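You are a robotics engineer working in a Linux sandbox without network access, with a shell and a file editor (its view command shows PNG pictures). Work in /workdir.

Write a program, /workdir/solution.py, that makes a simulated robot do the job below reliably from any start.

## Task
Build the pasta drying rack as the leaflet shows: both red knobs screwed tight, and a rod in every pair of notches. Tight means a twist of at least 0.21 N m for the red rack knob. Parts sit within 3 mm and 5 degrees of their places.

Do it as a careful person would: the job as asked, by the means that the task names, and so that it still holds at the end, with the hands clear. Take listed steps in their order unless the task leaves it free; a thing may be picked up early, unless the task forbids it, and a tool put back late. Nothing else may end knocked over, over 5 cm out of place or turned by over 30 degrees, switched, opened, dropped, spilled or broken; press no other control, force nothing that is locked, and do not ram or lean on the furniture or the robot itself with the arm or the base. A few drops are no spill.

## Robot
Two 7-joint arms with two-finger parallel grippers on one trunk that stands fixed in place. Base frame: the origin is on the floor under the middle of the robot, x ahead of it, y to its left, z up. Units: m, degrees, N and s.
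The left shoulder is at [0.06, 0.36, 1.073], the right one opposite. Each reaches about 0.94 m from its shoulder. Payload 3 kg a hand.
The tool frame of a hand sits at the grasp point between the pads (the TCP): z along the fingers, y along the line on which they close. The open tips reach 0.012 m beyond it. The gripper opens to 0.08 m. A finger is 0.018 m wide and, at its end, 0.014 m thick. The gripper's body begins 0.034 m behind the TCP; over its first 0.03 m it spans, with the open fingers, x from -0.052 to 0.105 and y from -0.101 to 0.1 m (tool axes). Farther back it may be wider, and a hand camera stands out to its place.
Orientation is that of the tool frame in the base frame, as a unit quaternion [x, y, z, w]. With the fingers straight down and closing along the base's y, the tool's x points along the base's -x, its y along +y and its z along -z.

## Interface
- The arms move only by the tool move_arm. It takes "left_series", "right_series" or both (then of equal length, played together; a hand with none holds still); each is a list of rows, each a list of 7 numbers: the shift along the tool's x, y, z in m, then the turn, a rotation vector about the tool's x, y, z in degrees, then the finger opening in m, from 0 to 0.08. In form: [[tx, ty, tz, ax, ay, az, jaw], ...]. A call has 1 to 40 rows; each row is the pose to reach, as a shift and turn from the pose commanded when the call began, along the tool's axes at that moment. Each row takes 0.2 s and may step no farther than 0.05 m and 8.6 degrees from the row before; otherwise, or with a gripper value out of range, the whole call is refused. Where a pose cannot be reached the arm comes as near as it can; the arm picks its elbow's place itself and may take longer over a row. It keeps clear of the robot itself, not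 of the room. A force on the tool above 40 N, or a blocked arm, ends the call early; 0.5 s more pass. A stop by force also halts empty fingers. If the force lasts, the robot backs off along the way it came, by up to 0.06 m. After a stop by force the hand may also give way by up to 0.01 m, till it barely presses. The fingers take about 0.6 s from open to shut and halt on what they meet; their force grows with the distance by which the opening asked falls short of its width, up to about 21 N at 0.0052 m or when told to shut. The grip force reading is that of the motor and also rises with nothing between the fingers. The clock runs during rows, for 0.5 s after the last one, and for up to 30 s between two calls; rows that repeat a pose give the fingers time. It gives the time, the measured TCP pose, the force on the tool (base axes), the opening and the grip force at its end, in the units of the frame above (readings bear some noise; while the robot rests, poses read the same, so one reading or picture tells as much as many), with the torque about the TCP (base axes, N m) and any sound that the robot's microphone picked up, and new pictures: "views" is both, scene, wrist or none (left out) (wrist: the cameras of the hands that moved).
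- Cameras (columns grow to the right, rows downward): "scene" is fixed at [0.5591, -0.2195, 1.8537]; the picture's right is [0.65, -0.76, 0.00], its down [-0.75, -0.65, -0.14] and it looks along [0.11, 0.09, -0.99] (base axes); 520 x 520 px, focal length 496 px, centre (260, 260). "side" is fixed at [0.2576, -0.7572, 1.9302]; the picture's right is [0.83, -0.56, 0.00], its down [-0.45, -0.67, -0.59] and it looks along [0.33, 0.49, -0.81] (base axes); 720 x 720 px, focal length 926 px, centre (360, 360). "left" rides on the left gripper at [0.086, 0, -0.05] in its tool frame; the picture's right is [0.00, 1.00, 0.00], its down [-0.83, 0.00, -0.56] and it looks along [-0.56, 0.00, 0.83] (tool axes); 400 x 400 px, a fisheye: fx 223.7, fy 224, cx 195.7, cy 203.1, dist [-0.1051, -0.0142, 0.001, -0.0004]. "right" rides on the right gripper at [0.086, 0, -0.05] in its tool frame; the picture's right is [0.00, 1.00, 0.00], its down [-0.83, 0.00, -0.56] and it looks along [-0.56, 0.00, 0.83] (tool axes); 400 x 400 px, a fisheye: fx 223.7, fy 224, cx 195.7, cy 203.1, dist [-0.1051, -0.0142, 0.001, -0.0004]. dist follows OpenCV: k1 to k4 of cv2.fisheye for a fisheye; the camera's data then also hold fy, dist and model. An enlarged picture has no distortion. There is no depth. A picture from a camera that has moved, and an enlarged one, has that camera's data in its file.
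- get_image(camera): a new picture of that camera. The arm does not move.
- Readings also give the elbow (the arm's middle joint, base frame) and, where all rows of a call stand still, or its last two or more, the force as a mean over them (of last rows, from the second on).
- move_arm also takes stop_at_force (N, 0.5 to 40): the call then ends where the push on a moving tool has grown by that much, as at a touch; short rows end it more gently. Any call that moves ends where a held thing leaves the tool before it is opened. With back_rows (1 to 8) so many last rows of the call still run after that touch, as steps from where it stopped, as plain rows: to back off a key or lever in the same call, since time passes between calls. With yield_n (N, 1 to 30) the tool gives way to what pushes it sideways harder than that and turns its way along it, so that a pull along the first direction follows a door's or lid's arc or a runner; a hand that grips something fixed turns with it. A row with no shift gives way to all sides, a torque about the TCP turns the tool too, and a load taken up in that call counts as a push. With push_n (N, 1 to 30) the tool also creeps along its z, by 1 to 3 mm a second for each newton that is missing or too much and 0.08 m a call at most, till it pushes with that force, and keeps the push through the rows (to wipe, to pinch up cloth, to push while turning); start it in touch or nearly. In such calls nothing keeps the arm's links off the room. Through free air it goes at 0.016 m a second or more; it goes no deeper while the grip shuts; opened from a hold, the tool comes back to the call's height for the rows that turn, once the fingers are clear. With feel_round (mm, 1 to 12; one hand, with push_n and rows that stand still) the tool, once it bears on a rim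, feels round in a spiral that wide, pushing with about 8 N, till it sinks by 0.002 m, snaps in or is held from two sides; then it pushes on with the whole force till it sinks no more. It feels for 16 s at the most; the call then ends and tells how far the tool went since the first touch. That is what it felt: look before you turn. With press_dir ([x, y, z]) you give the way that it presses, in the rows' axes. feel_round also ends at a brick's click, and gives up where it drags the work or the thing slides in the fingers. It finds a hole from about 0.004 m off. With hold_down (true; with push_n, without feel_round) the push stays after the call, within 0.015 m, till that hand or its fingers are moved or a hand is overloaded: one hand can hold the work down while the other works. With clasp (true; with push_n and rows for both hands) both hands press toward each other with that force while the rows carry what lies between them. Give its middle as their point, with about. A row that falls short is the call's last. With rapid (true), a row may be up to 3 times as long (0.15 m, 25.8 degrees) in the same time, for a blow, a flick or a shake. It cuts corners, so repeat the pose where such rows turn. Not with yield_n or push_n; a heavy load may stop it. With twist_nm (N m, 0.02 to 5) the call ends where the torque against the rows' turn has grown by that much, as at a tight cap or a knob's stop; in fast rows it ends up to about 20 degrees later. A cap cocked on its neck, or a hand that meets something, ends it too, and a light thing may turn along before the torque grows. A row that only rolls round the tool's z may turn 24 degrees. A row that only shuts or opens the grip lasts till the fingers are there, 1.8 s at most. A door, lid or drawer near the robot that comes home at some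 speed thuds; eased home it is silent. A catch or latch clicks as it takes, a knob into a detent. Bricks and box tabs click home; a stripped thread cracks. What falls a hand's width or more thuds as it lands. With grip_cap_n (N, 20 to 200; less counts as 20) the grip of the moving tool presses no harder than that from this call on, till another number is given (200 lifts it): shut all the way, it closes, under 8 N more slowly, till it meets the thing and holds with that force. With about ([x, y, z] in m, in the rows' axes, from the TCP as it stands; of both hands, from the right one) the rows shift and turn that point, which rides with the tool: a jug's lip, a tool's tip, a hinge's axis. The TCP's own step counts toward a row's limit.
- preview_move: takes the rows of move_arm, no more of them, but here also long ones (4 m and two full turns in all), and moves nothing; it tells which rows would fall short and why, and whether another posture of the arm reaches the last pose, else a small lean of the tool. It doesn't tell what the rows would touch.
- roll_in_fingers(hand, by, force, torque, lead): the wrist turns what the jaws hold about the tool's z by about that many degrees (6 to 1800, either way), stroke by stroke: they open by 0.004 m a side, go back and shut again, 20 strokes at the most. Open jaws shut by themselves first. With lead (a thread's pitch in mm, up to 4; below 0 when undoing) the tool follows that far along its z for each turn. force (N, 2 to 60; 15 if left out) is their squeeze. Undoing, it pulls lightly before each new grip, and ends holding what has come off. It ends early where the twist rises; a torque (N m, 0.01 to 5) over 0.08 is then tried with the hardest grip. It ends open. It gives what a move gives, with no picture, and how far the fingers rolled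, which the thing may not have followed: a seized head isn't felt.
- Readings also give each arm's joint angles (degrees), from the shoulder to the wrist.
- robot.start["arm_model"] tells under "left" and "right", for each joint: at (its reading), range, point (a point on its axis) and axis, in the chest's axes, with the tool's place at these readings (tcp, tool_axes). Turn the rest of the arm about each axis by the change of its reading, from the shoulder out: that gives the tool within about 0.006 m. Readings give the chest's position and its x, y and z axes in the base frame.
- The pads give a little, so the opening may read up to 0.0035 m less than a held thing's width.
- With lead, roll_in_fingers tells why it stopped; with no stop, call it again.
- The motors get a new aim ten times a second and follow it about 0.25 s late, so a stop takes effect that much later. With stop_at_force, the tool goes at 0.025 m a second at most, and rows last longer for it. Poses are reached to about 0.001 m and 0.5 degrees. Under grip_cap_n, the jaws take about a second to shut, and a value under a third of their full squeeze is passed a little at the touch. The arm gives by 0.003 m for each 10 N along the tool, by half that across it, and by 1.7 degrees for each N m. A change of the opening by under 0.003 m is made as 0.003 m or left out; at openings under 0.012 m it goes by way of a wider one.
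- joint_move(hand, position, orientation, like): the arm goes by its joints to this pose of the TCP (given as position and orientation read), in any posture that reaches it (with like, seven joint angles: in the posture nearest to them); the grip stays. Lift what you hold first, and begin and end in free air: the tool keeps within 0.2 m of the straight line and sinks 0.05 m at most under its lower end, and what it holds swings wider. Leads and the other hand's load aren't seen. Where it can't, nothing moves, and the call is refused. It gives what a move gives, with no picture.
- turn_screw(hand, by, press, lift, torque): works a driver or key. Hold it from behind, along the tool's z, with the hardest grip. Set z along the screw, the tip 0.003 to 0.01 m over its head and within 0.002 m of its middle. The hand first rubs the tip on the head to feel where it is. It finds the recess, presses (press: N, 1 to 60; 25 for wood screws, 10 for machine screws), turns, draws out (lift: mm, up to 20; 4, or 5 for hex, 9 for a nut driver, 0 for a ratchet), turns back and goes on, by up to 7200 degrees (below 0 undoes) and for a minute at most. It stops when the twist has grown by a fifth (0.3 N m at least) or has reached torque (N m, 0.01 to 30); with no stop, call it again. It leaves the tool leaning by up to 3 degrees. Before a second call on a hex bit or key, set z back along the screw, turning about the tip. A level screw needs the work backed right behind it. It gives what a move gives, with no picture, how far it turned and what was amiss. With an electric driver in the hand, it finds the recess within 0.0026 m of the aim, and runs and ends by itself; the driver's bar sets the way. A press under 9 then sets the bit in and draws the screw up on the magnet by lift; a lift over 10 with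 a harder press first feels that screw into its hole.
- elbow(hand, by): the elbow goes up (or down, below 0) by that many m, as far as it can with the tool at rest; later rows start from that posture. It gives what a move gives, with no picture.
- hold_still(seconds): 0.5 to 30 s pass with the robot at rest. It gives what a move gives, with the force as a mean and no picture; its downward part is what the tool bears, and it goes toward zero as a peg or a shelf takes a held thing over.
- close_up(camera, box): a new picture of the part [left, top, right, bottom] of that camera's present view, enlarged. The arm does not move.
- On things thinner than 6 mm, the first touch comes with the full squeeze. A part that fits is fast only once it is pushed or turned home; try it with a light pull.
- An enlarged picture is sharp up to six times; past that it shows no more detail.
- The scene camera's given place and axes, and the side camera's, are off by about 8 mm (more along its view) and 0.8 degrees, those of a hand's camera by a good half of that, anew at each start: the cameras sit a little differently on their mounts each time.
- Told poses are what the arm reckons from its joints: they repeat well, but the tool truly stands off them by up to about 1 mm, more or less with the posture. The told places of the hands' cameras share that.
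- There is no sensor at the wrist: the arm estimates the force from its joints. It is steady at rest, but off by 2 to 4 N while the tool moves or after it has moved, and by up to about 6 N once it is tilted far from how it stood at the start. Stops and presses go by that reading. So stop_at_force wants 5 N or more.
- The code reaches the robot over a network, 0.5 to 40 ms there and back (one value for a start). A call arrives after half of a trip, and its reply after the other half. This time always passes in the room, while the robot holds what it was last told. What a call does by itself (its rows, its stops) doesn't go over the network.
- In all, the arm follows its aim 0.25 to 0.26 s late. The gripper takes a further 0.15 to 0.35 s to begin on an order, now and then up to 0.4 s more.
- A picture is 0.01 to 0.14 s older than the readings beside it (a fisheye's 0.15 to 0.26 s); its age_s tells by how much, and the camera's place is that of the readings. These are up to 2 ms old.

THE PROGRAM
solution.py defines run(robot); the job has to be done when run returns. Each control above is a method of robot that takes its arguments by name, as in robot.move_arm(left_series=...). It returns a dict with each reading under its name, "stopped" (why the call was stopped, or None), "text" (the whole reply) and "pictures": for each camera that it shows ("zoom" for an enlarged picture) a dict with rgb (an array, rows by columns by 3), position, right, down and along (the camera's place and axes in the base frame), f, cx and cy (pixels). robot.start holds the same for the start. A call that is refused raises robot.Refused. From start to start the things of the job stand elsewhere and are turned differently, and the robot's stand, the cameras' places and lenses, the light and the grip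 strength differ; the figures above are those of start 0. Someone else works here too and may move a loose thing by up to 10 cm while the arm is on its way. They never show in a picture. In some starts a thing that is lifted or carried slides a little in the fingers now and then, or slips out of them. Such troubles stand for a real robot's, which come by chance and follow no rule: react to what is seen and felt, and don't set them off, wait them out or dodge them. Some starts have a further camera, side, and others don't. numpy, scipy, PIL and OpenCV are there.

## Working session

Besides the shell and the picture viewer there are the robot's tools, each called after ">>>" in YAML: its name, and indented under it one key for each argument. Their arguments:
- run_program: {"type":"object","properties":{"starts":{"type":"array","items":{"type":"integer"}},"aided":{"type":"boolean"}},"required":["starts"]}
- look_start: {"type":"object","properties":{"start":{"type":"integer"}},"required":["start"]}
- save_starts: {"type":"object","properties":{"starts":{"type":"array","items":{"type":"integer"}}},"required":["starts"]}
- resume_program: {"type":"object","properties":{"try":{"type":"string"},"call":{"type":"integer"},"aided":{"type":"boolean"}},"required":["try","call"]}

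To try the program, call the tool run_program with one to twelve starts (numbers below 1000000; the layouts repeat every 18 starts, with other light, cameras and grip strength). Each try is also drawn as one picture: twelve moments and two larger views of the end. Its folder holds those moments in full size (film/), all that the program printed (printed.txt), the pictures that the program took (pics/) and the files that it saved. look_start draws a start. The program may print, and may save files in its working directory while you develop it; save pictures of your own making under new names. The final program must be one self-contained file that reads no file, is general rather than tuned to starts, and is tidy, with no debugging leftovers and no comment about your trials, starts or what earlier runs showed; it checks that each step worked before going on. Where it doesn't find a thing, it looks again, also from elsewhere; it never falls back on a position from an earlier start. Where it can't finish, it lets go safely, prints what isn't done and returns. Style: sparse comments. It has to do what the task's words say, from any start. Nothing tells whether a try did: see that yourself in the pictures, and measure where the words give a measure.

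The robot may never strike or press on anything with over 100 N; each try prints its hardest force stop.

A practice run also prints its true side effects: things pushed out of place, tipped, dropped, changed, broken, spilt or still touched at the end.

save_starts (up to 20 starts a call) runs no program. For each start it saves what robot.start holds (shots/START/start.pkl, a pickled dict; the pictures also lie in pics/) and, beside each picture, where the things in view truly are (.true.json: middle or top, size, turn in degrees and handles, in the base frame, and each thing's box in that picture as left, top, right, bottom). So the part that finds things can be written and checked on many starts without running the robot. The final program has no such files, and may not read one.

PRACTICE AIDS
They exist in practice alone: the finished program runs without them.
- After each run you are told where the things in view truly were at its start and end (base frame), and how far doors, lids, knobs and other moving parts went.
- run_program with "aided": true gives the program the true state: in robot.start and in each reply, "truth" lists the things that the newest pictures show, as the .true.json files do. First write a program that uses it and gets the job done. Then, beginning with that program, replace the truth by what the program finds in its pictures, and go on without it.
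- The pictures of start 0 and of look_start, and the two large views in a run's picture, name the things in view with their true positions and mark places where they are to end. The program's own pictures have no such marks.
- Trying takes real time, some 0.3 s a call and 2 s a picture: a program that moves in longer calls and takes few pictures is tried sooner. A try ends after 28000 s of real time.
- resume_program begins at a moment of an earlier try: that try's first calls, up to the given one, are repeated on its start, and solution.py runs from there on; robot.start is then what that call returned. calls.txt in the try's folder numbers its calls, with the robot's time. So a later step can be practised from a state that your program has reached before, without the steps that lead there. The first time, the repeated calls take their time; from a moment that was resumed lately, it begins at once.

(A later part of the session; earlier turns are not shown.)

View /workdir/tmp/a.png

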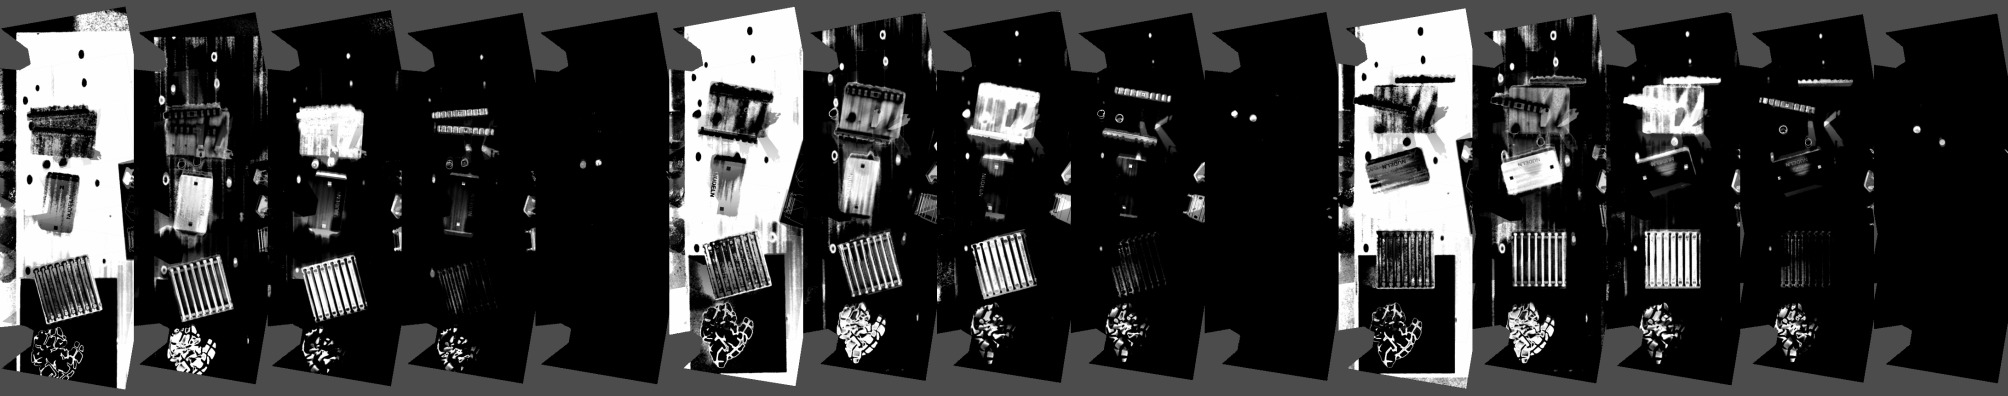

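```bash
cd /workdir && ls -la . src dev tmp | head -150 && wc -l src/*.py dev/*.py
```

```text
.:
total 72
drwxr-xr-x 10 agent agent  4096 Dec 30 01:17 .
drwxr-xr-x 22 root  root   4096 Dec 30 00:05 ..
drwxr-xr-x  2 agent agent  4096 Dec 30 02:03 __pycache__
drwxr-xr-x  2 agent agent  4096 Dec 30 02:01 dev
drwxr-xr-x  2 agent agent  4096 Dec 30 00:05 pics
drwxr-xr-x 29 agent agent  4096 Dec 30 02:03 runs
drwxr-xr-x 20 agent agent  4096 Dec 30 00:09 shots
-rw-r--r--  1 agent agent 31976 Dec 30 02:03 solution.py
drwxr-xr-x  2 agent agent  4096 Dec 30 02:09 src
drwxr-xr-x  3 agent agent  4096 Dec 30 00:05 start0
drwxr-xr-x  3 agent agent  4096 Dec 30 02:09 tmp

dev:
total 76
drwxr-xr-x  2 agent agent 4096 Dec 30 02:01 .
drwxr-xr-x 10 agent agent 4096 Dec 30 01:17 ..
-rw-r--r--  1 agent agent 3841 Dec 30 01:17 bench0.py
-rw-r--r--  1 agent agent 1087 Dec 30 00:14 e1.py
-rw-r--r--  1 agent agent 1463 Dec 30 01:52 e10.py
-rw-r--r--  1 agent agent 2392 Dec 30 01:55 e11.py
-rw-r--r--  1 agent agent 2181 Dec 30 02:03 e12.py
-rw-r--r--  1 agent agent  473 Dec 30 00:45 e2.py
-rw-r--r--  1 agent agent  602 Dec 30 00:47 e3.py
-rw-r--r--  1 agent agent 1900 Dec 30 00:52 e4.py
-rw-r--r--  1 agent agent 1138 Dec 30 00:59 e5.py
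-rw-r--r--  1 agent agent 2469 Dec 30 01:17 e6.py
-rw-r--r--  1 agent agent 4020 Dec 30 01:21 e7.py
-rw-r--r--  1 agent agent  898 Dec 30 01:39 e8.py
-rw-r--r--  1 agent agent 2174 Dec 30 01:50 e9.py
-rw-r--r--  1 agent agent 1789 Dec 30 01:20 lib.py
-rwxr-xr-x  1 agent agent  139 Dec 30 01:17 mk.sh
-rw-r--r--  1 agent agent 5306 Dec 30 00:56 x0.py

src:
total 48
drwxr-xr-x  2 agent agent  4096 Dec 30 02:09 .
drwxr-xr-x 10 agent agent  4096 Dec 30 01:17 ..
-rw-r--r--  1 agent agent 11720 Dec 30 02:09 a_geo.py
-rw-r--r--  1 agent agent  8687 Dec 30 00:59 b_see.py
-rw-r--r--  1 agent agent  6992 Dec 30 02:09 c_find.py
-rw-r--r--  1 agent agent  6997 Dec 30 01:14 d_arm.py

tmp:
total 16716
drwxr-xr-x  3 agent agent    4096 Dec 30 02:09 .
drwxr-xr-x 10 agent agent    4096 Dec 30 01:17 ..
-rw-r--r--  1 agent agent  569084 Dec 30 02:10 a.png
-rw-r--r--  1 agent agent   28264 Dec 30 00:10 all.txt
-rw-r--r--  1 agent agent 2490592 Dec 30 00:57 b.png
-rw-r--r--  1 agent agent 2664660 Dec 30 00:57 c.png
-rw-r--r--  1 agent agent     579 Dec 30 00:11 mont.py
-rw-r--r--  1 agent agent 4045489 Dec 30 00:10 scenes0.png
-rw-r--r--  1 agent agent 3910282 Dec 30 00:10 scenes1.png
-rw-r--r--  1 agent agent     210 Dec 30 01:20 sheet.py
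drwxr-xr-x  2 agent agent    4096 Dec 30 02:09 src_v0
-rw-r--r--  1 agent agent 3335523 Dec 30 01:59 state.pkl
-rw-r--r--  1 agent agent    1044 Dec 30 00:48 t1.py
-rw-r--r--  1 agent agent    1646 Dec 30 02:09 t10.py
-rw-r--r--  1 agent agent    3084 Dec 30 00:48 t2.py
-rw-r--r--  1 agent agent    3286 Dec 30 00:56 t3.py
-rw-r--r--  1 agent agent    3564 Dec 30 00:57 t4.py
-rw-r--r--  1 agent agent    1382 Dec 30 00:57 t5.py
-rw-r--r--  1 agent agent     685 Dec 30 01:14 t6.py
-rw-r--r--  1 agent agent     604 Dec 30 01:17 t7.py
-rw-r--r--  1 agent agent    1387 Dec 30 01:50 t8.py
-rw-r--r--  1 agent agent     719 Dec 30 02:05 t9.py
  277 src/a_geo.py
  167 src/b_see.py
  125 src/c_find.py
  146 src/d_arm.py
   60 dev/bench0.py
   23 dev/e1.py
   29 dev/e10.py
   30 dev/e11.py
   39 dev/e12.py
   13 dev/e2.py
   19 dev/e3.py
   36 dev/e4.py
   24 dev/e5.py
   46 dev/e6.py
   60 dev/e7.py
   13 dev/e8.py
   40 dev/e9.py
   35 dev/lib.py
   97 dev/x0.py
 1279 total
```

```bash
cd /workdir && cat src/a_geo.py
```

```text
"""Builds the pasta drying rack: base, two uprights, two rails, two knobs, eight rods.

Poses are 4x4 matrices in the base frame; lengths are in metres, angles in degrees.
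"""
import itertools

import cv2
import numpy as np
from scipy.optimize import least_squares
from scipy.spatial import ConvexHull
from scipy.spatial.transform import Rotation

RANDOM = np.random.default_rng(1)
UP = np.array([0.0, 0.0, 1.0])


class Setback(Exception):
    """A step did not work out; it may be tried again."""


# ---------------------------------------------------------------- geometry

def shift(x=0.0, y=0.0, z=0.0):
    pose = np.eye(4)
    pose[:3, 3] = x, y, z
    return pose


def turn(x=0.0, y=0.0, z=0.0):
    pose = np.eye(4)
    pose[:3, :3] = Rotation.from_rotvec([x, y, z], degrees=True).as_matrix()
    return pose


def twist(six):
    return shift(*six[:3]) @ turn(*six[3:])


def untwist(pose):
    return np.r_[pose[:3, 3], Rotation.from_matrix(pose[:3, :3]).as_rotvec(degrees=True)]


def inverse(pose):
    return np.linalg.inv(pose)


def apply(pose, points):
    return np.asarray(points) @ pose[:3, :3].T + pose[:3, 3]


def unit(vectors):
    return vectors / (np.linalg.norm(vectors, axis=-1, keepdims=True) + 1e-12)


def heading(vector):
    return np.degrees(np.arctan2(vector[1], vector[0]))


def angle_between(one, other):
    return np.degrees(np.arccos(np.clip(unit(one) @ unit(other), -1, 1)))


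def wrap(angle, period=360):
    return (angle + period / 2) % period - period / 2


def flat(x, y, z, yaw=0.0):
    return shift(x, y, z) @ turn(z=yaw)


def apart(one, other):
    return np.linalg.norm(one[:3, 3] - other[:3, 3])


def block(low, high, radius=0.0):
    """Corner points of a box whose edges are rounded by radius."""
    low, high = np.array(low) + radius, np.array(high) - radius
    corners = np.array(list(itertools.product(*zip(low, high))))
    if not radius:
        return corners
    ways = unit(np.array([w for w in itertools.product((0, 1, 2), repeat=3) if max(w) == 2], float))
    outward = np.sign(corners - (low + high) / 2)
    return (corners[:, None] + radius * outward[:, None] * ways).reshape(-1, 3)


def ring(radius, z, count=24):
    angles = np.linspace(0, 2 * np.pi, count, endpoint=False)
    return np.c_[radius * np.cos(angles), radius * np.sin(angles), np.full(count, z)]


def lathe(*profile):
    return np.vstack([ring(radius, z) for radius, z in profile])


def rectangle(x0, x1, y0, y1, z):
    return np.array([[x0, y0, z], [x1, y0, z], [x1, y1, z], [x0, y1, z]])


def strokes(points, closed=True):
    points = np.asarray(points, float)
    pairs = np.stack([points, np.roll(points, -1, axis=0)], axis=1)
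    return pairs if closed else pairs[:-1]


def skin(low, high, gap):
    """Points that cover the surface of a box."""
    low, high = np.minimum(low, high), np.maximum(low, high)
    axes = [np.linspace(a, b, int(np.ceil((b - a) / gap)) + 1) for a, b in zip(low, high)]
    grid = np.stack(np.meshgrid(*axes), axis=-1).reshape(-1, 3)
    return grid[(np.isclose(grid, low) | np.isclose(grid, high)).any(axis=1)]


class Solid:
    """A convex piece, given by points on its surface."""

    def __init__(self, points):
        self.points = np.asarray(points, float)
        self.planes = np.unique(ConvexHull(self.points).equations.round(6), axis=0)
        self.low, self.high = self.points.min(axis=0), self.points.max(axis=0)

    def hides(self, eye, points):
        normals, offsets = self.planes[:, :3], self.planes[:, 3] + 0.00015
        start, rate = normals @ eye + offsets, (points - eye) @ normals.T
        rate[np.abs(rate) < 1e-12] = 1e-12
        cut = -start / rate
        return np.where(rate < 0, cut, 0).max(axis=1) < np.where(rate > 0, cut, 1).min(axis=1).clip(max=1)

    def outline(self, eye):
        rays = unit(self.points - eye)
        along = unit(rays.min(axis=0) + rays.max(axis=0))
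        plane = (rays / (rays @ along).clip(0.02)[:, None]) @ np.linalg.svd(along[None])[2][1:].T
        return strokes(self.points[cv2.convexHull(np.float32(plane * 1e3), returnPoints=False)[:, 0]])


class Shape:
    """Rounded pieces show their outlines; sharp pieces show lines, and marks are their clearest lines."""

    def __init__(self, name, colour, rounded=(), sharp=(), lines=(), marks=(), turned=False):
        self.name, self.colour, self.turned = name, colour, turned
        self.rounded = [Solid(points) for points in rounded]
        self.solids = self.rounded + [Solid(points) for points in sharp]
        self.lines = np.vstack([np.zeros((0, 2, 3)), *lines])
        self.marks = np.vstack([np.zeros((0, 2, 3)), *marks])
        self.low = np.min([s.low for s in self.solids], axis=0)
        self.high = np.max([s.high for s in self.solids], axis=0)
        self.middle, self.radius = (self.low + self.high) / 2, np.linalg.norm(self.high - self.low) / 2
        self.corners = block(self.low, self.high)
        self.points = np.vstack([s.points for s in self.solids])
        self.boxes = np.array([(s.low, s.high) for s in self.solids])
        self.cover = np.vstack([skin(s.low, s.high, 0.012) for s in self.solids])

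    def hides(self, eye, points):
        rays, middle = unit(points - eye), self.middle - eye
        near = np.linalg.norm(np.cross(rays, middle), axis=1) < self.radius
        if near.any():
            near[near] = np.any([s.hides(eye, points[near]) for s in self.solids], axis=0)
        return near

    def distance(self, points):
        if self.turned:
            points = np.c_[np.hypot(points[:, 0], points[:, 1]), np.zeros(len(points)), points[:, 2]]
        out = np.maximum(self.boxes[:, None, 0] - points, points - self.boxes[:, None, 1])
        return (np.linalg.norm(out.clip(0), axis=2) + out.max(axis=2).clip(max=0)).min(axis=0)

    def edges(self, eye, gap):
        """Points on the edges, gap radians apart as seen from eye; their directions; which are marks."""
        pairs = np.vstack([self.marks, self.lines] + [s.outline(eye) for s in self.rounded])
        is_mark = np.arange(len(pairs)) < len(self.marks)
        runs, ranges = pairs[:, 1] - pairs[:, 0], np.linalg.norm(pairs - eye, axis=2)
        spans = np.linalg.norm(np.diff(unit(pairs - eye), axis=1)[:, 0], axis=1) * np.where(is_mark, 2.5, 1)
        ends = np.cumsum(spans)
        steps = np.arange(gap / 2, ends[-1], gap)
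        index = np.searchsorted(ends, steps)
        share = 1 - (ends[index] - steps) / spans[index]
        share = share * ranges[index, 0] / (share * ranges[index, 0] + (1 - share) * ranges[index, 1])
        end = (0.001 / np.linalg.norm(runs[index], axis=1)).clip(max=0.3)
        points = pairs[index, 0] + (end + (1 - 2 * end) * share)[:, None] * runs[index]
        return points, unit(runs[index]), is_mark[index]


# ---------------------------------------------------------------- the parts

HOLE_X = 0.09
FOOT_Z, RAIL_SEAT_Z, TENON_Z, KNOB_SEAT_Z, STUD_Z = -0.019, 0.15, 0.1665, 0.168, 0.18
RAIL_Z, ROD_Z = 0.018, 0.0145
NOTCH_X = sorted(side * (0.03 + 0.026 * i) for side in (-1, 1) for i in range(4))
BOARD_HOLES, BOARD_PEGS = [(0.015, -0.06), (0.085, -0.06)], [(-0.05, -0.06), (-0.105, -0.06)]


def slab(name, colour, half_x, half_y, thickness, corner, holes=(), pegs=()):
    """A board with rounded corners; its origin is the middle of its top."""
    arcs = ring(corner, 0, 16)
    rim = np.array([arcs[(4 * k + i) % 16] + (sx * (half_x - corner), sy * (half_y - corner), 0)
                    for k, (sx, sy) in enumerate([(1, 1), (-1, 1), (-1, -1), (1, -1)]) for i in range(5)])
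    foot = rim - (0, 0, thickness)
    pegs = [lathe((0.0025, 0), (0.0025, 0.008)) + (x, y, 0) for x, y in pegs]
    return Shape(name, colour, sharp=[np.vstack([rim, foot]), *pegs], lines=[strokes(rim), strokes(foot)], marks=holes)


def make_rail():
    half_x, half_y, floor = 0.1218, 0.0128, 0.0095
    ends = [-half_x] + [x + side * 0.007 for x in NOTCH_X for side in (-1, 1)] + [half_x]
    teeth = list(zip(ends[::2], ends[1::2]))
    curve = [(-0.007, RAIL_Z), (-0.0054, 0.0131), (-0.003, 0.0102), (0, floor)]
    curve += [(-x, z) for x, z in curve[-2::-1]]
    lines = [strokes(rectangle(a, b, -half_y, half_y, RAIL_Z)) for a, b in teeth]
    lines += [strokes([(x + u, y, z) for u, z in curve], False) for x in NOTCH_X for y in (-half_y, half_y)]
    lines += [strokes(rectangle(-half_x, half_x, -half_y, half_y, 0))]
    lines += [[[(x, y, 0), (x, y, RAIL_Z)]] for x in (-half_x, half_x) for y in (-half_y, half_y)]
    pieces = [block((a, -half_y, 0), (b, half_y, RAIL_Z)) for a, b in teeth]
    pieces += [block((-half_x, -half_y, 0), (half_x, half_y, floor))]
    return Shape("rail", "brown", sharp=pieces, lines=lines,
                 marks=[strokes(rectangle(-0.0075, 0.0075, -0.0075, 0.0075, z)) for z in (0, RAIL_Z)])


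BASE = slab("base", "wood", 0.12, 0.07, 0.03, 0.012,
            holes=[strokes(rectangle(x - 0.0076, x + 0.0076, -0.0076, 0.0076, 0)) for x in (-HOLE_X, HOLE_X)])
BOARD = slab("parts board", "dark", 0.135, 0.1, 0.016, 0.01, pegs=BOARD_PEGS)
TRAY = slab("rod board", "stained", 0.125, 0.125, 0.008, 0.003)
RAIL = make_rail()
UPRIGHT = Shape("upright", "wood", rounded=[
    block((-0.0109, -0.0109, 0.001), (0.0109, 0.0109, RAIL_SEAT_Z - 0.001), 0.001),
    block((-0.007, -0.007, FOOT_Z), (0.007, 0.007, 0.004), 0.0007),
    block((-0.0069, -0.0069, RAIL_SEAT_Z - 0.004), (0.0069, 0.0069, TENON_Z), 0.001),
    lathe((0.003, TENON_Z - 0.002), (0.003, STUD_Z - 0.0015), (0.002, STUD_Z - 0.0005))])
KNOB = Shape("knob", "red", turned=True,
             rounded=[lathe((0.011, 0.004), (0.0145, 0.008), (0.0145, 0.018), (0.014, 0.02), (0.0125, 0.0215),
                            (0.0105, 0.022)), lathe((0.011, 0), (0.011, 0.004))],
             lines=[strokes(ring(0.011, 0)), strokes(ring(0.0145, 0.008))], marks=[strokes(ring(0.0034, 0, 12))])
ROD = Shape("rod", "wood", turned=True, rounded=[lathe((0.005, -0.108), (0.005, 0.108))] + [
    lathe(*[(r, side * z) for r, z in [(0.0062, 0.1055), (0.0075, 0.107), (0.0075, 0.1125), (0.0065, 0.1155),
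                                       (0.004, 0.1165)]]) for side in (-1, 1)])
FINGER = Shape("finger", None, sharp=[np.vstack([block((-0.01, 0, -0.008), (0.01, 0.016, 0.013)),
                                                 block((-0.012, 0, -0.04), (0.012, 0.028, -0.02))])])
PALM = Shape("palm", None, sharp=[block((-0.02, -0.1, -0.06), (0.02, 0.1, -0.0335))])


class Part:
    def __init__(self, shape, pose):
        self.shape, self.pose = shape, pose

    @property
    def middle(self):
        return apply(self.pose, self.shape.middle)

    @property
    def corners(self):
        return apply(self.pose, self.shape.corners)

    @property
    def lowest(self):
        return apply(self.pose, self.shape.points)[:, 2].min()

    @property
    def tilt(self):
        return angle_between(self.pose[:3, 2], UP)

    def hides(self, eye, points):
        back = inverse(self.pose)
        return self.shape.hides(apply(back, eye), apply(back, points))

    def distance(self, points, within=0.1):
        """Distances of points from the part; beyond within they are only rough."""
        points = apply(inverse(self.pose), points)
        distances = np.maximum(self.shape.low - points, points - self.shape.high).max(axis=1)
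        near = distances < within
        if near.any():
            distances[near] = self.shape.distance(points[near])
        return distances


def resting(shape, attitude, x, y, floor):
    """The part in this attitude with its middle over (x, y), lying on a floor."""
    middle = apply(attitude, shape.middle)
    return Part(shape, shift(x - middle[0], y - middle[1], floor - Part(shape, attitude).lowest) @ attitude)
```

```bash
cd /workdir && cat src/b_see.py src/c_find.py
```

```text
# ---------------------------------------------------------------- measuring in pictures

class View:
    """An enlarged picture from a hand's camera, with the hand's state when it was taken."""

    def __init__(self, picture, tool, mount, screens):
        self.rgb, self.f = picture["rgb"], picture["f"]
        self.centre = np.array([picture["cx"], picture["cy"]]) - 0.5
        self.tool, self.camera, self.screens = tool, tool @ mount, screens
        self.blurred = {}

    @property
    def eye(self):
        return self.camera[:3, 3]

    def project(self, points):
        seen = apply(inverse(self.camera), points)
        return seen[..., :2] / seen[..., 2:].clip(1e-4) * self.f + self.centre

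    def shows(self, points, screens=()):
        spots = self.project(points)
        shown = ((spots > 2) & (spots < np.array(self.rgb.shape[1::-1]) - 3)).all(axis=1)
        for screen in [*self.screens, *screens]:
            if shown.any():
                shown[shown] = ~screen.hides(self.eye, points[shown])
        return shown

    def colours(self, points, blur=0.7):
        """Logarithmic colours at an array of points of shape (rows, columns, 3)."""
        level = max(0, round(np.log2(blur / 0.7) * 2))
        if level not in self.blurred:
            self.blurred[level] = np.log(cv2.GaussianBlur(np.float32(self.rgb), (0, 0), 0.7 * 2 ** (level / 2)) + 12)
        spots = np.float32(self.project(points)).clip(-9, 9999)
        return cv2.remap(self.blurred[level], spots[..., 0], spots[..., 1], cv2.INTER_LINEAR,
                         borderMode=cv2.BORDER_REPLICATE)


class Edges:
    """How strongly the pictures change across a part's edges, up to reach to either side."""

    def __init__(self, part, views, reach, screens):
        self.offsets = np.linspace(-reach, reach, 41)
        found = [self.scan(part, view, number, screens) for number, view in enumerate(views)]
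        found = [rows for rows in found if rows]
        if not found:
            raise Setback(f"the {part.shape.name} is not in view")
        self.points, self.ways, self.across, self.marks, self.pixel, self.view, self.strength = map(
            np.concatenate, zip(*found))

    def scan(self, part, view, number, screens):
        points, ways, marks = part.shape.edges(apply(inverse(part.pose), view.eye), 6 / view.f)
        points, ways = apply(part.pose, points), ways @ part.pose[:3, :3].T
        shown = view.shows(points, [part, *screens])
        if shown.sum() < 4:
            return None
        points, ways, marks = points[shown], ways[shown], marks[shown]
        across = unit(np.cross(ways, points - view.eye))
        along = unit(np.cross(points - view.eye, across))
        pixel = (points - view.eye) @ view.camera[:3, 2] / view.f
        half = np.maximum(pixel, self.offsets[1] - self.offsets[0])[:, None, None]
        line = points[:, None] + self.offsets[:, None] * across[:, None]
        blur = 0.7 * np.median(half[:, 0, 0] / pixel)
        change = sum(side * view.colours(line + half * (side * across + slide * along)[:, None], blur)
                     for side in (-1, 1) for slide in (-1.5, 0, 1.5)) / 3
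        return points, ways, across, marks, pixel, np.full(len(points), number), np.linalg.norm(change, axis=2)

    def slopes(self, frame):
        """How far each point moves across its edge for a small twist in frame."""
        points, across = apply(inverse(frame), self.points), self.across @ frame[:3, :3]
        return np.c_[across, np.radians(np.cross(points, across))]

    def peaks(self):
        """The offset of the likeliest edge at each point, and how clear that edge is (0 to 1)."""
        before, here, after = self.strength[:, :-2], self.strength[:, 1:-1], self.strength[:, 2:]
        nearness = np.exp(-1.5 * (self.offsets[1:-1] / self.offsets[-1]) ** 2)
        worth = np.where((here >= before) & (here > after), here * nearness, 0)
        pick = np.arange(len(worth)), worth.argmax(axis=1)
        bend = (before[pick] - 2 * here[pick] + after[pick]).clip(max=-1e-9)
        between = (0.5 * (before[pick] - after[pick]) / bend).clip(-0.5, 0.5)
        clear = np.where(worth[pick] > 0, here[pick] ** 2 / (here[pick] ** 2 + 0.06 ** 2), 0)
        return self.offsets[1:-1][pick[1]] + between * (self.offsets[1] - self.offsets[0]), clear


def search_step(edges, slopes, spread, moved):
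    """The twist that brings most edge points onto strong changes, by repeated random draws."""
    reach, count = edges.offsets[-1], len(edges.offsets)
    worth = np.float32(edges.strength / (edges.strength + 0.15))
    worth = cv2.GaussianBlur(worth, (5, 1), 0.8) - worth.mean(axis=1, keepdims=True)
    worth[:, [0, -1]] = 0
    rows = np.arange(len(worth))[::max(1, len(worth) // 400)]
    scaled = slopes[rows] * spread
    cover = np.linalg.inv(np.eye(6) + scaled.T @ scaled / len(rows) / (reach / 3.5) ** 2)
    mean = np.zeros(6)
    for draws in (3000, 600, 400, 300):
        tries = np.vstack([mean, mean + RANDOM.standard_normal((draws, 6)) @ np.linalg.cholesky(cover).T])
        index = np.rint((tries @ scaled.T / reach + 1) * (count - 1) / 2).clip(0, count - 1).astype(int)
        score = worth[rows, index].mean(axis=1) - 0.002 * ((tries + moved / spread) ** 2).sum(axis=1)
        best = tries[np.argsort(-score)[:12]]
        mean, cover = best[0], 0.3 * np.cov(best.T) + 0.06 * cover
    return mean * spread


def settle_step(edges, slopes, spread, moved):
    offsets, clear = edges.peaks()
    noise = np.hypot(0.00015, 0.5 * edges.pixel)
    step = np.zeros(6)
    for _ in range(6):
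        weights = clear / (1 + ((offsets - slopes @ step) / noise) ** 2) / (3 * noise) ** 2
        step = np.linalg.solve(slopes.T @ (slopes * weights[:, None]) + np.diag(spread ** -2),
                               slopes.T @ (weights * offsets) - moved / spread ** 2)
    return step


def fit(part, views, spread, frame=None, screens=()):
    """The part as the views show it, and the share of its edges that they bear out.

    spread tells how far it may be off: three shifts and three turns in frame, by default
    the base's axes at the part's middle.
    """
    frame = shift(*part.middle) if frame is None else frame
    spread, moved = np.maximum(spread, [1e-5] * 3 + [1e-3] * 3), np.zeros(6)
    edges = Edges(part, views, 0.001, screens)
    fine = max(0.0007, 2.5 * np.median(edges.pixel))
    reach = 3 * np.percentile(np.linalg.norm(edges.slopes(frame) * spread, axis=1), 85)
    stages = [(search_step, reach / 2.5 ** i) for i in range(5) if reach / 2.5 ** i > fine]
    placed = part
    for step, width in stages + [(settle_step, 1.4 * fine), (settle_step, fine), (settle_step, fine)]:
        edges = Edges(placed, views, width, screens)
        moved = moved + step(edges, edges.slopes(shift(*frame[:3, :3] @ moved[:3]) @ frame), spread, moved)
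        placed = Part(part.shape, frame @ twist(moved) @ inverse(frame) @ part.pose)
    return placed, backing(placed, views, screens)


def backing(part, views, screens=(), marks_only=False):
    edges = Edges(part, views, 0.001, screens)
    edges = Edges(part, views, max(0.001, 3 * np.median(edges.pixel)), screens)
    offsets, clear = edges.peaks()
    hits = clear * (np.abs(offsets) < np.maximum(0.0004, edges.pixel))
    if marks_only:
        hits = hits[edges.marks]
    return hits.mean() if len(hits) else 0.0


def solve_mount(base, views, mount):
    """The camera's true pose on its hand, from views of the base out of several directions."""
    sights = []
    for view in views:
        seen, _ = fit(base, [view], [0.007, 0.007, 0.004, 0.4, 0.4, 1.5])
        edges = Edges(seen, [view], 0.0012, ())
        offsets, clear = edges.peaks()
        planes = unit(np.cross(edges.ways, edges.points + offsets[:, None] * edges.across - view.eye))
        keep = clear > 0.5
        sights.append((inverse(view.tool), apply(inverse(seen.pose), edges.points[keep]),
                       planes[keep] @ view.camera[:3, :3]))

    def misses(change):
        pose, camera = base.pose @ flat(*change[6:]), inverse(mount @ twist(change[:6]))
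        return [(apply(camera @ back @ pose, points) * planes).sum(axis=1) for back, points, planes in sights]

    sizes, change = np.array([0.004] * 3 + [0.4] * 3 + [0.01] * 3 + [2]), np.zeros(10)
    for softness in (0.003, 0.0003):
        change = least_squares(lambda c: np.concatenate(misses(c) + [0.0003 * c / sizes]), change,
                               x_scale=sizes, loss="cauchy", f_scale=softness).x
    worst = max(np.median(np.abs(miss)) if len(miss) else np.inf for miss in misses(change))
    return mount @ twist(change[:6]), base.pose @ flat(*change[6:]), worst


# ---------------------------------------------------------------- finding things

CELL = 0.002
GRID = np.stack(np.meshgrid(np.arange(0.48, 1.06, CELL), np.arange(-0.86, 0.86, CELL), indexing="ij"), axis=-1)


def band(values, low, high, soft):
    return np.clip((values - low) / soft + 0.5, 0, 1) * np.clip((high - values) / soft + 0.5, 0, 1)


def sample(image, spots):
    spots = np.float32(spots).clip(-9, 9999)
    return cv2.remap(image, spots[..., 0], spots[..., 1], cv2.INTER_LINEAR)


def uncovered(view, screens):
    """Weights for a picture's pixels: none behind screens, most where it looks straight down."""
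    rows, columns = np.indices(view.rgb.shape[:2])
    rays = unit(np.dstack([columns - view.centre[0], rows - view.centre[1], np.full(rows.shape, view.f)]))
    weights = np.float32((-rays @ view.camera[2, :3]).clip(0) ** 8)
    for screen in [*view.screens, *screens]:
        for solid in screen.shape.solids:
            hull = cv2.convexHull(np.int32(view.project(apply(screen.pose, solid.points)).clip(-9999, 9999).round()))
            cv2.fillConvexPoly(weights, hull, 0)
            cv2.polylines(weights, [hull], True, 0, 3)
    return weights


def colour_maps(view, table):
    """How well each pixel matches each material, judged against the colour of the table."""
    red, green, blue = np.moveaxis(np.log(cv2.GaussianBlur(np.float32(view.rgb), (0, 0), 0.7) + 6), 2, 0)
    tones = np.dstack([red - green, green - blue, green])
    spots = view.project(np.dstack([GRID[::3, ::3], np.full(GRID[::3, ::3].shape[:2], table)]))
    usual = sample(tones, spots)[sample(uncovered(view, ()), spots) > 0.05]
    usual = likely = usual[usual[:, 2] > np.percentile(usual[:, 2], 35)]
    likely = likely[likely[:, 1] - likely[:, 0] > np.percentile(likely[:, 1] - likely[:, 0], 60)]
    tone = np.median(likely, axis=0)
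    for _ in range(5):
        tone = np.average(usual, axis=0, weights=np.exp(-(((usual - tone) / (0.04, 0.08, 0.4)) ** 2).sum(axis=1)) + 1e-9)
    redness, yellowness, brightness = np.moveaxis(np.float32(tones - tone), 2, 0)
    stained = band(redness, 0.07, 9, 0.06)
    return {"table": band(redness, -0.07, 0.11, 0.04) * band(yellowness, -0.13, 0.5, 0.06),
            "stained": stained,
            "wood": band(redness, 0.06, 0.5, 0.06) * band(yellowness, -0.1, 9, 0.1) * band(brightness, -0.6, 9, 0.5),
            "dark": stained * band(brightness, -9, -0.45, 0.3),
            "brown": band(redness, 0.27, 0.7, 0.14) * band(brightness, -9, -0.4, 0.3),
            "red": band(redness, 0.55, 9, 0.3) * band(yellowness, -9, 0.12, 0.15)}


class Survey:
    """The table from above, put together from wide pictures."""

    def __init__(self, views, table, screens=()):
        self.views, self.table, self.screens = views, table, list(screens)
        self.maps = [colour_maps(view, table) for view in views]
        self.weights = [uncovered(view, screens) for view in views]

    def read(self, colour, points):
        """The match with a material at an array of points, and the weight of the views that show them."""
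        total = weight = 0
        for view, maps, weights in zip(self.views, self.maps, self.weights):
            spots = view.project(points)
            here = sample(weights, spots)
            total, weight = total + here * sample(maps[colour], spots), weight + here
        return total / (weight + 1e-4), weight

    def plan(self, colour, z):
        match, weight = self.read(colour, np.dstack([GRID, np.full(GRID.shape[:2], z)]))
        return np.float32(np.where(weight > 1e-3, match, 0.3))

    def likeness(self, part):
        """How much of the part shows in its own colour."""
        points = apply(part.pose, part.shape.middle + (part.shape.cover - part.shape.middle) * 0.6)
        match, weight = self.read(part.shape.colour, points[None])
        return match[weight > 1e-3].mean() if (weight > 1e-3).any() else 0.0

    def bars(self, colour, z, length, width, count):
        """Places (x, y, yaw) where a rectangle of this material stands out most."""
        plan, rim = self.plan(colour, z), np.clip(width / 2, 0.008, 0.014)
        reach = int(np.hypot(length / 2 + rim, width / 2 + rim) / CELL) + 1
        offsets = np.stack(np.mgrid[-reach:reach + 1, -reach:reach + 1], axis=-1) * CELL
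        yaws = np.arange(0, 180, 2.5) if length > 0.1 else [0.0]
        best, which = np.full(plan.shape, -1.0), np.zeros(plan.shape)
        for yaw in yaws:
            beyond = (np.abs(offsets @ turn(z=yaw)[:2, :2]) - (length / 2, width / 2)).max(axis=2)
            inside = band(beyond, -0.02, 0, CELL) + 0.3 * band(beyond, -9, -0.02, CELL)
            outside = band(beyond, 0.002, 0.002 + rim, CELL)
            score = cv2.filter2D(plan, -1, np.float32(inside / inside.sum() - 0.7 * outside / outside.sum()))
            which, best = np.where(score > best, yaw, which), np.maximum(score, best)
        return self.peaks(best, which, length, width, count)

    def posts(self, count):
        """Places where something slim and wooden stands."""
        grid = GRID[::2, ::2]
        total = weight = 0
        for (view, maps, weights), rise in itertools.product(zip(self.views, self.maps, self.weights), (0.05, 0.1, 0.15)):
            points = np.dstack([grid, np.full(grid.shape[:2], self.table + 0.02 + rise)])
            aside = 0.022 * unit(np.cross(points - view.eye, UP))
            middle, left, right = (sample(maps["wood"], view.project(points + k * aside)) for k in (0, -1, 1))
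            here = np.float32(sample(weights, view.project(points)) > 0.01)
            total, weight = total + here * (middle - 0.3 * (left + right)), weight + here
        score = cv2.resize(np.float32(total / (weight + 1.5)), GRID.shape[1::-1])
        return self.peaks(cv2.GaussianBlur(score, (0, 0), 2), np.zeros(score.shape), 0.03, 0.03, count)

    @staticmethod
    def peaks(score, yaws, length, width, count):
        found = []
        while len(found) < count and score.max() > 0.12:
            cell = np.unravel_index(score.argmax(), score.shape)
            found.append((*GRID[cell], yaws[cell]))
            away = np.abs((GRID - GRID[cell]) @ turn(z=yaws[cell])[:2, :2])
            score = np.where((away < (0.6 * length + 0.006, 0.6 * width + 0.006)).all(axis=2), -1, score)
        return found

    def ground(self, parts):
        """For each cell, how far it lies within the table's usable top."""
        bare = np.uint8(self.plan("table", self.table) > 0.5)
        for part in parts:
            cells = np.vstack([(part.corners[:, :2] - GRID[0, 0])[:, ::-1] / CELL + way for way in ring(7, 0, 8)[:, :2]])
            if part.shape in (BASE, BOARD) or part.corners[:, 0].min() > GRID[bare > 0][:, 0].min() + 0.01:
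                cv2.fillConvexPoly(bare, cv2.convexHull(np.int32(cells)), 1)
        bare = cv2.morphologyEx(cv2.medianBlur(bare, 5), cv2.MORPH_CLOSE, np.ones((21, 21)), borderValue=0)
        return cv2.distanceTransform(bare, cv2.DIST_L2, 5) * CELL
```

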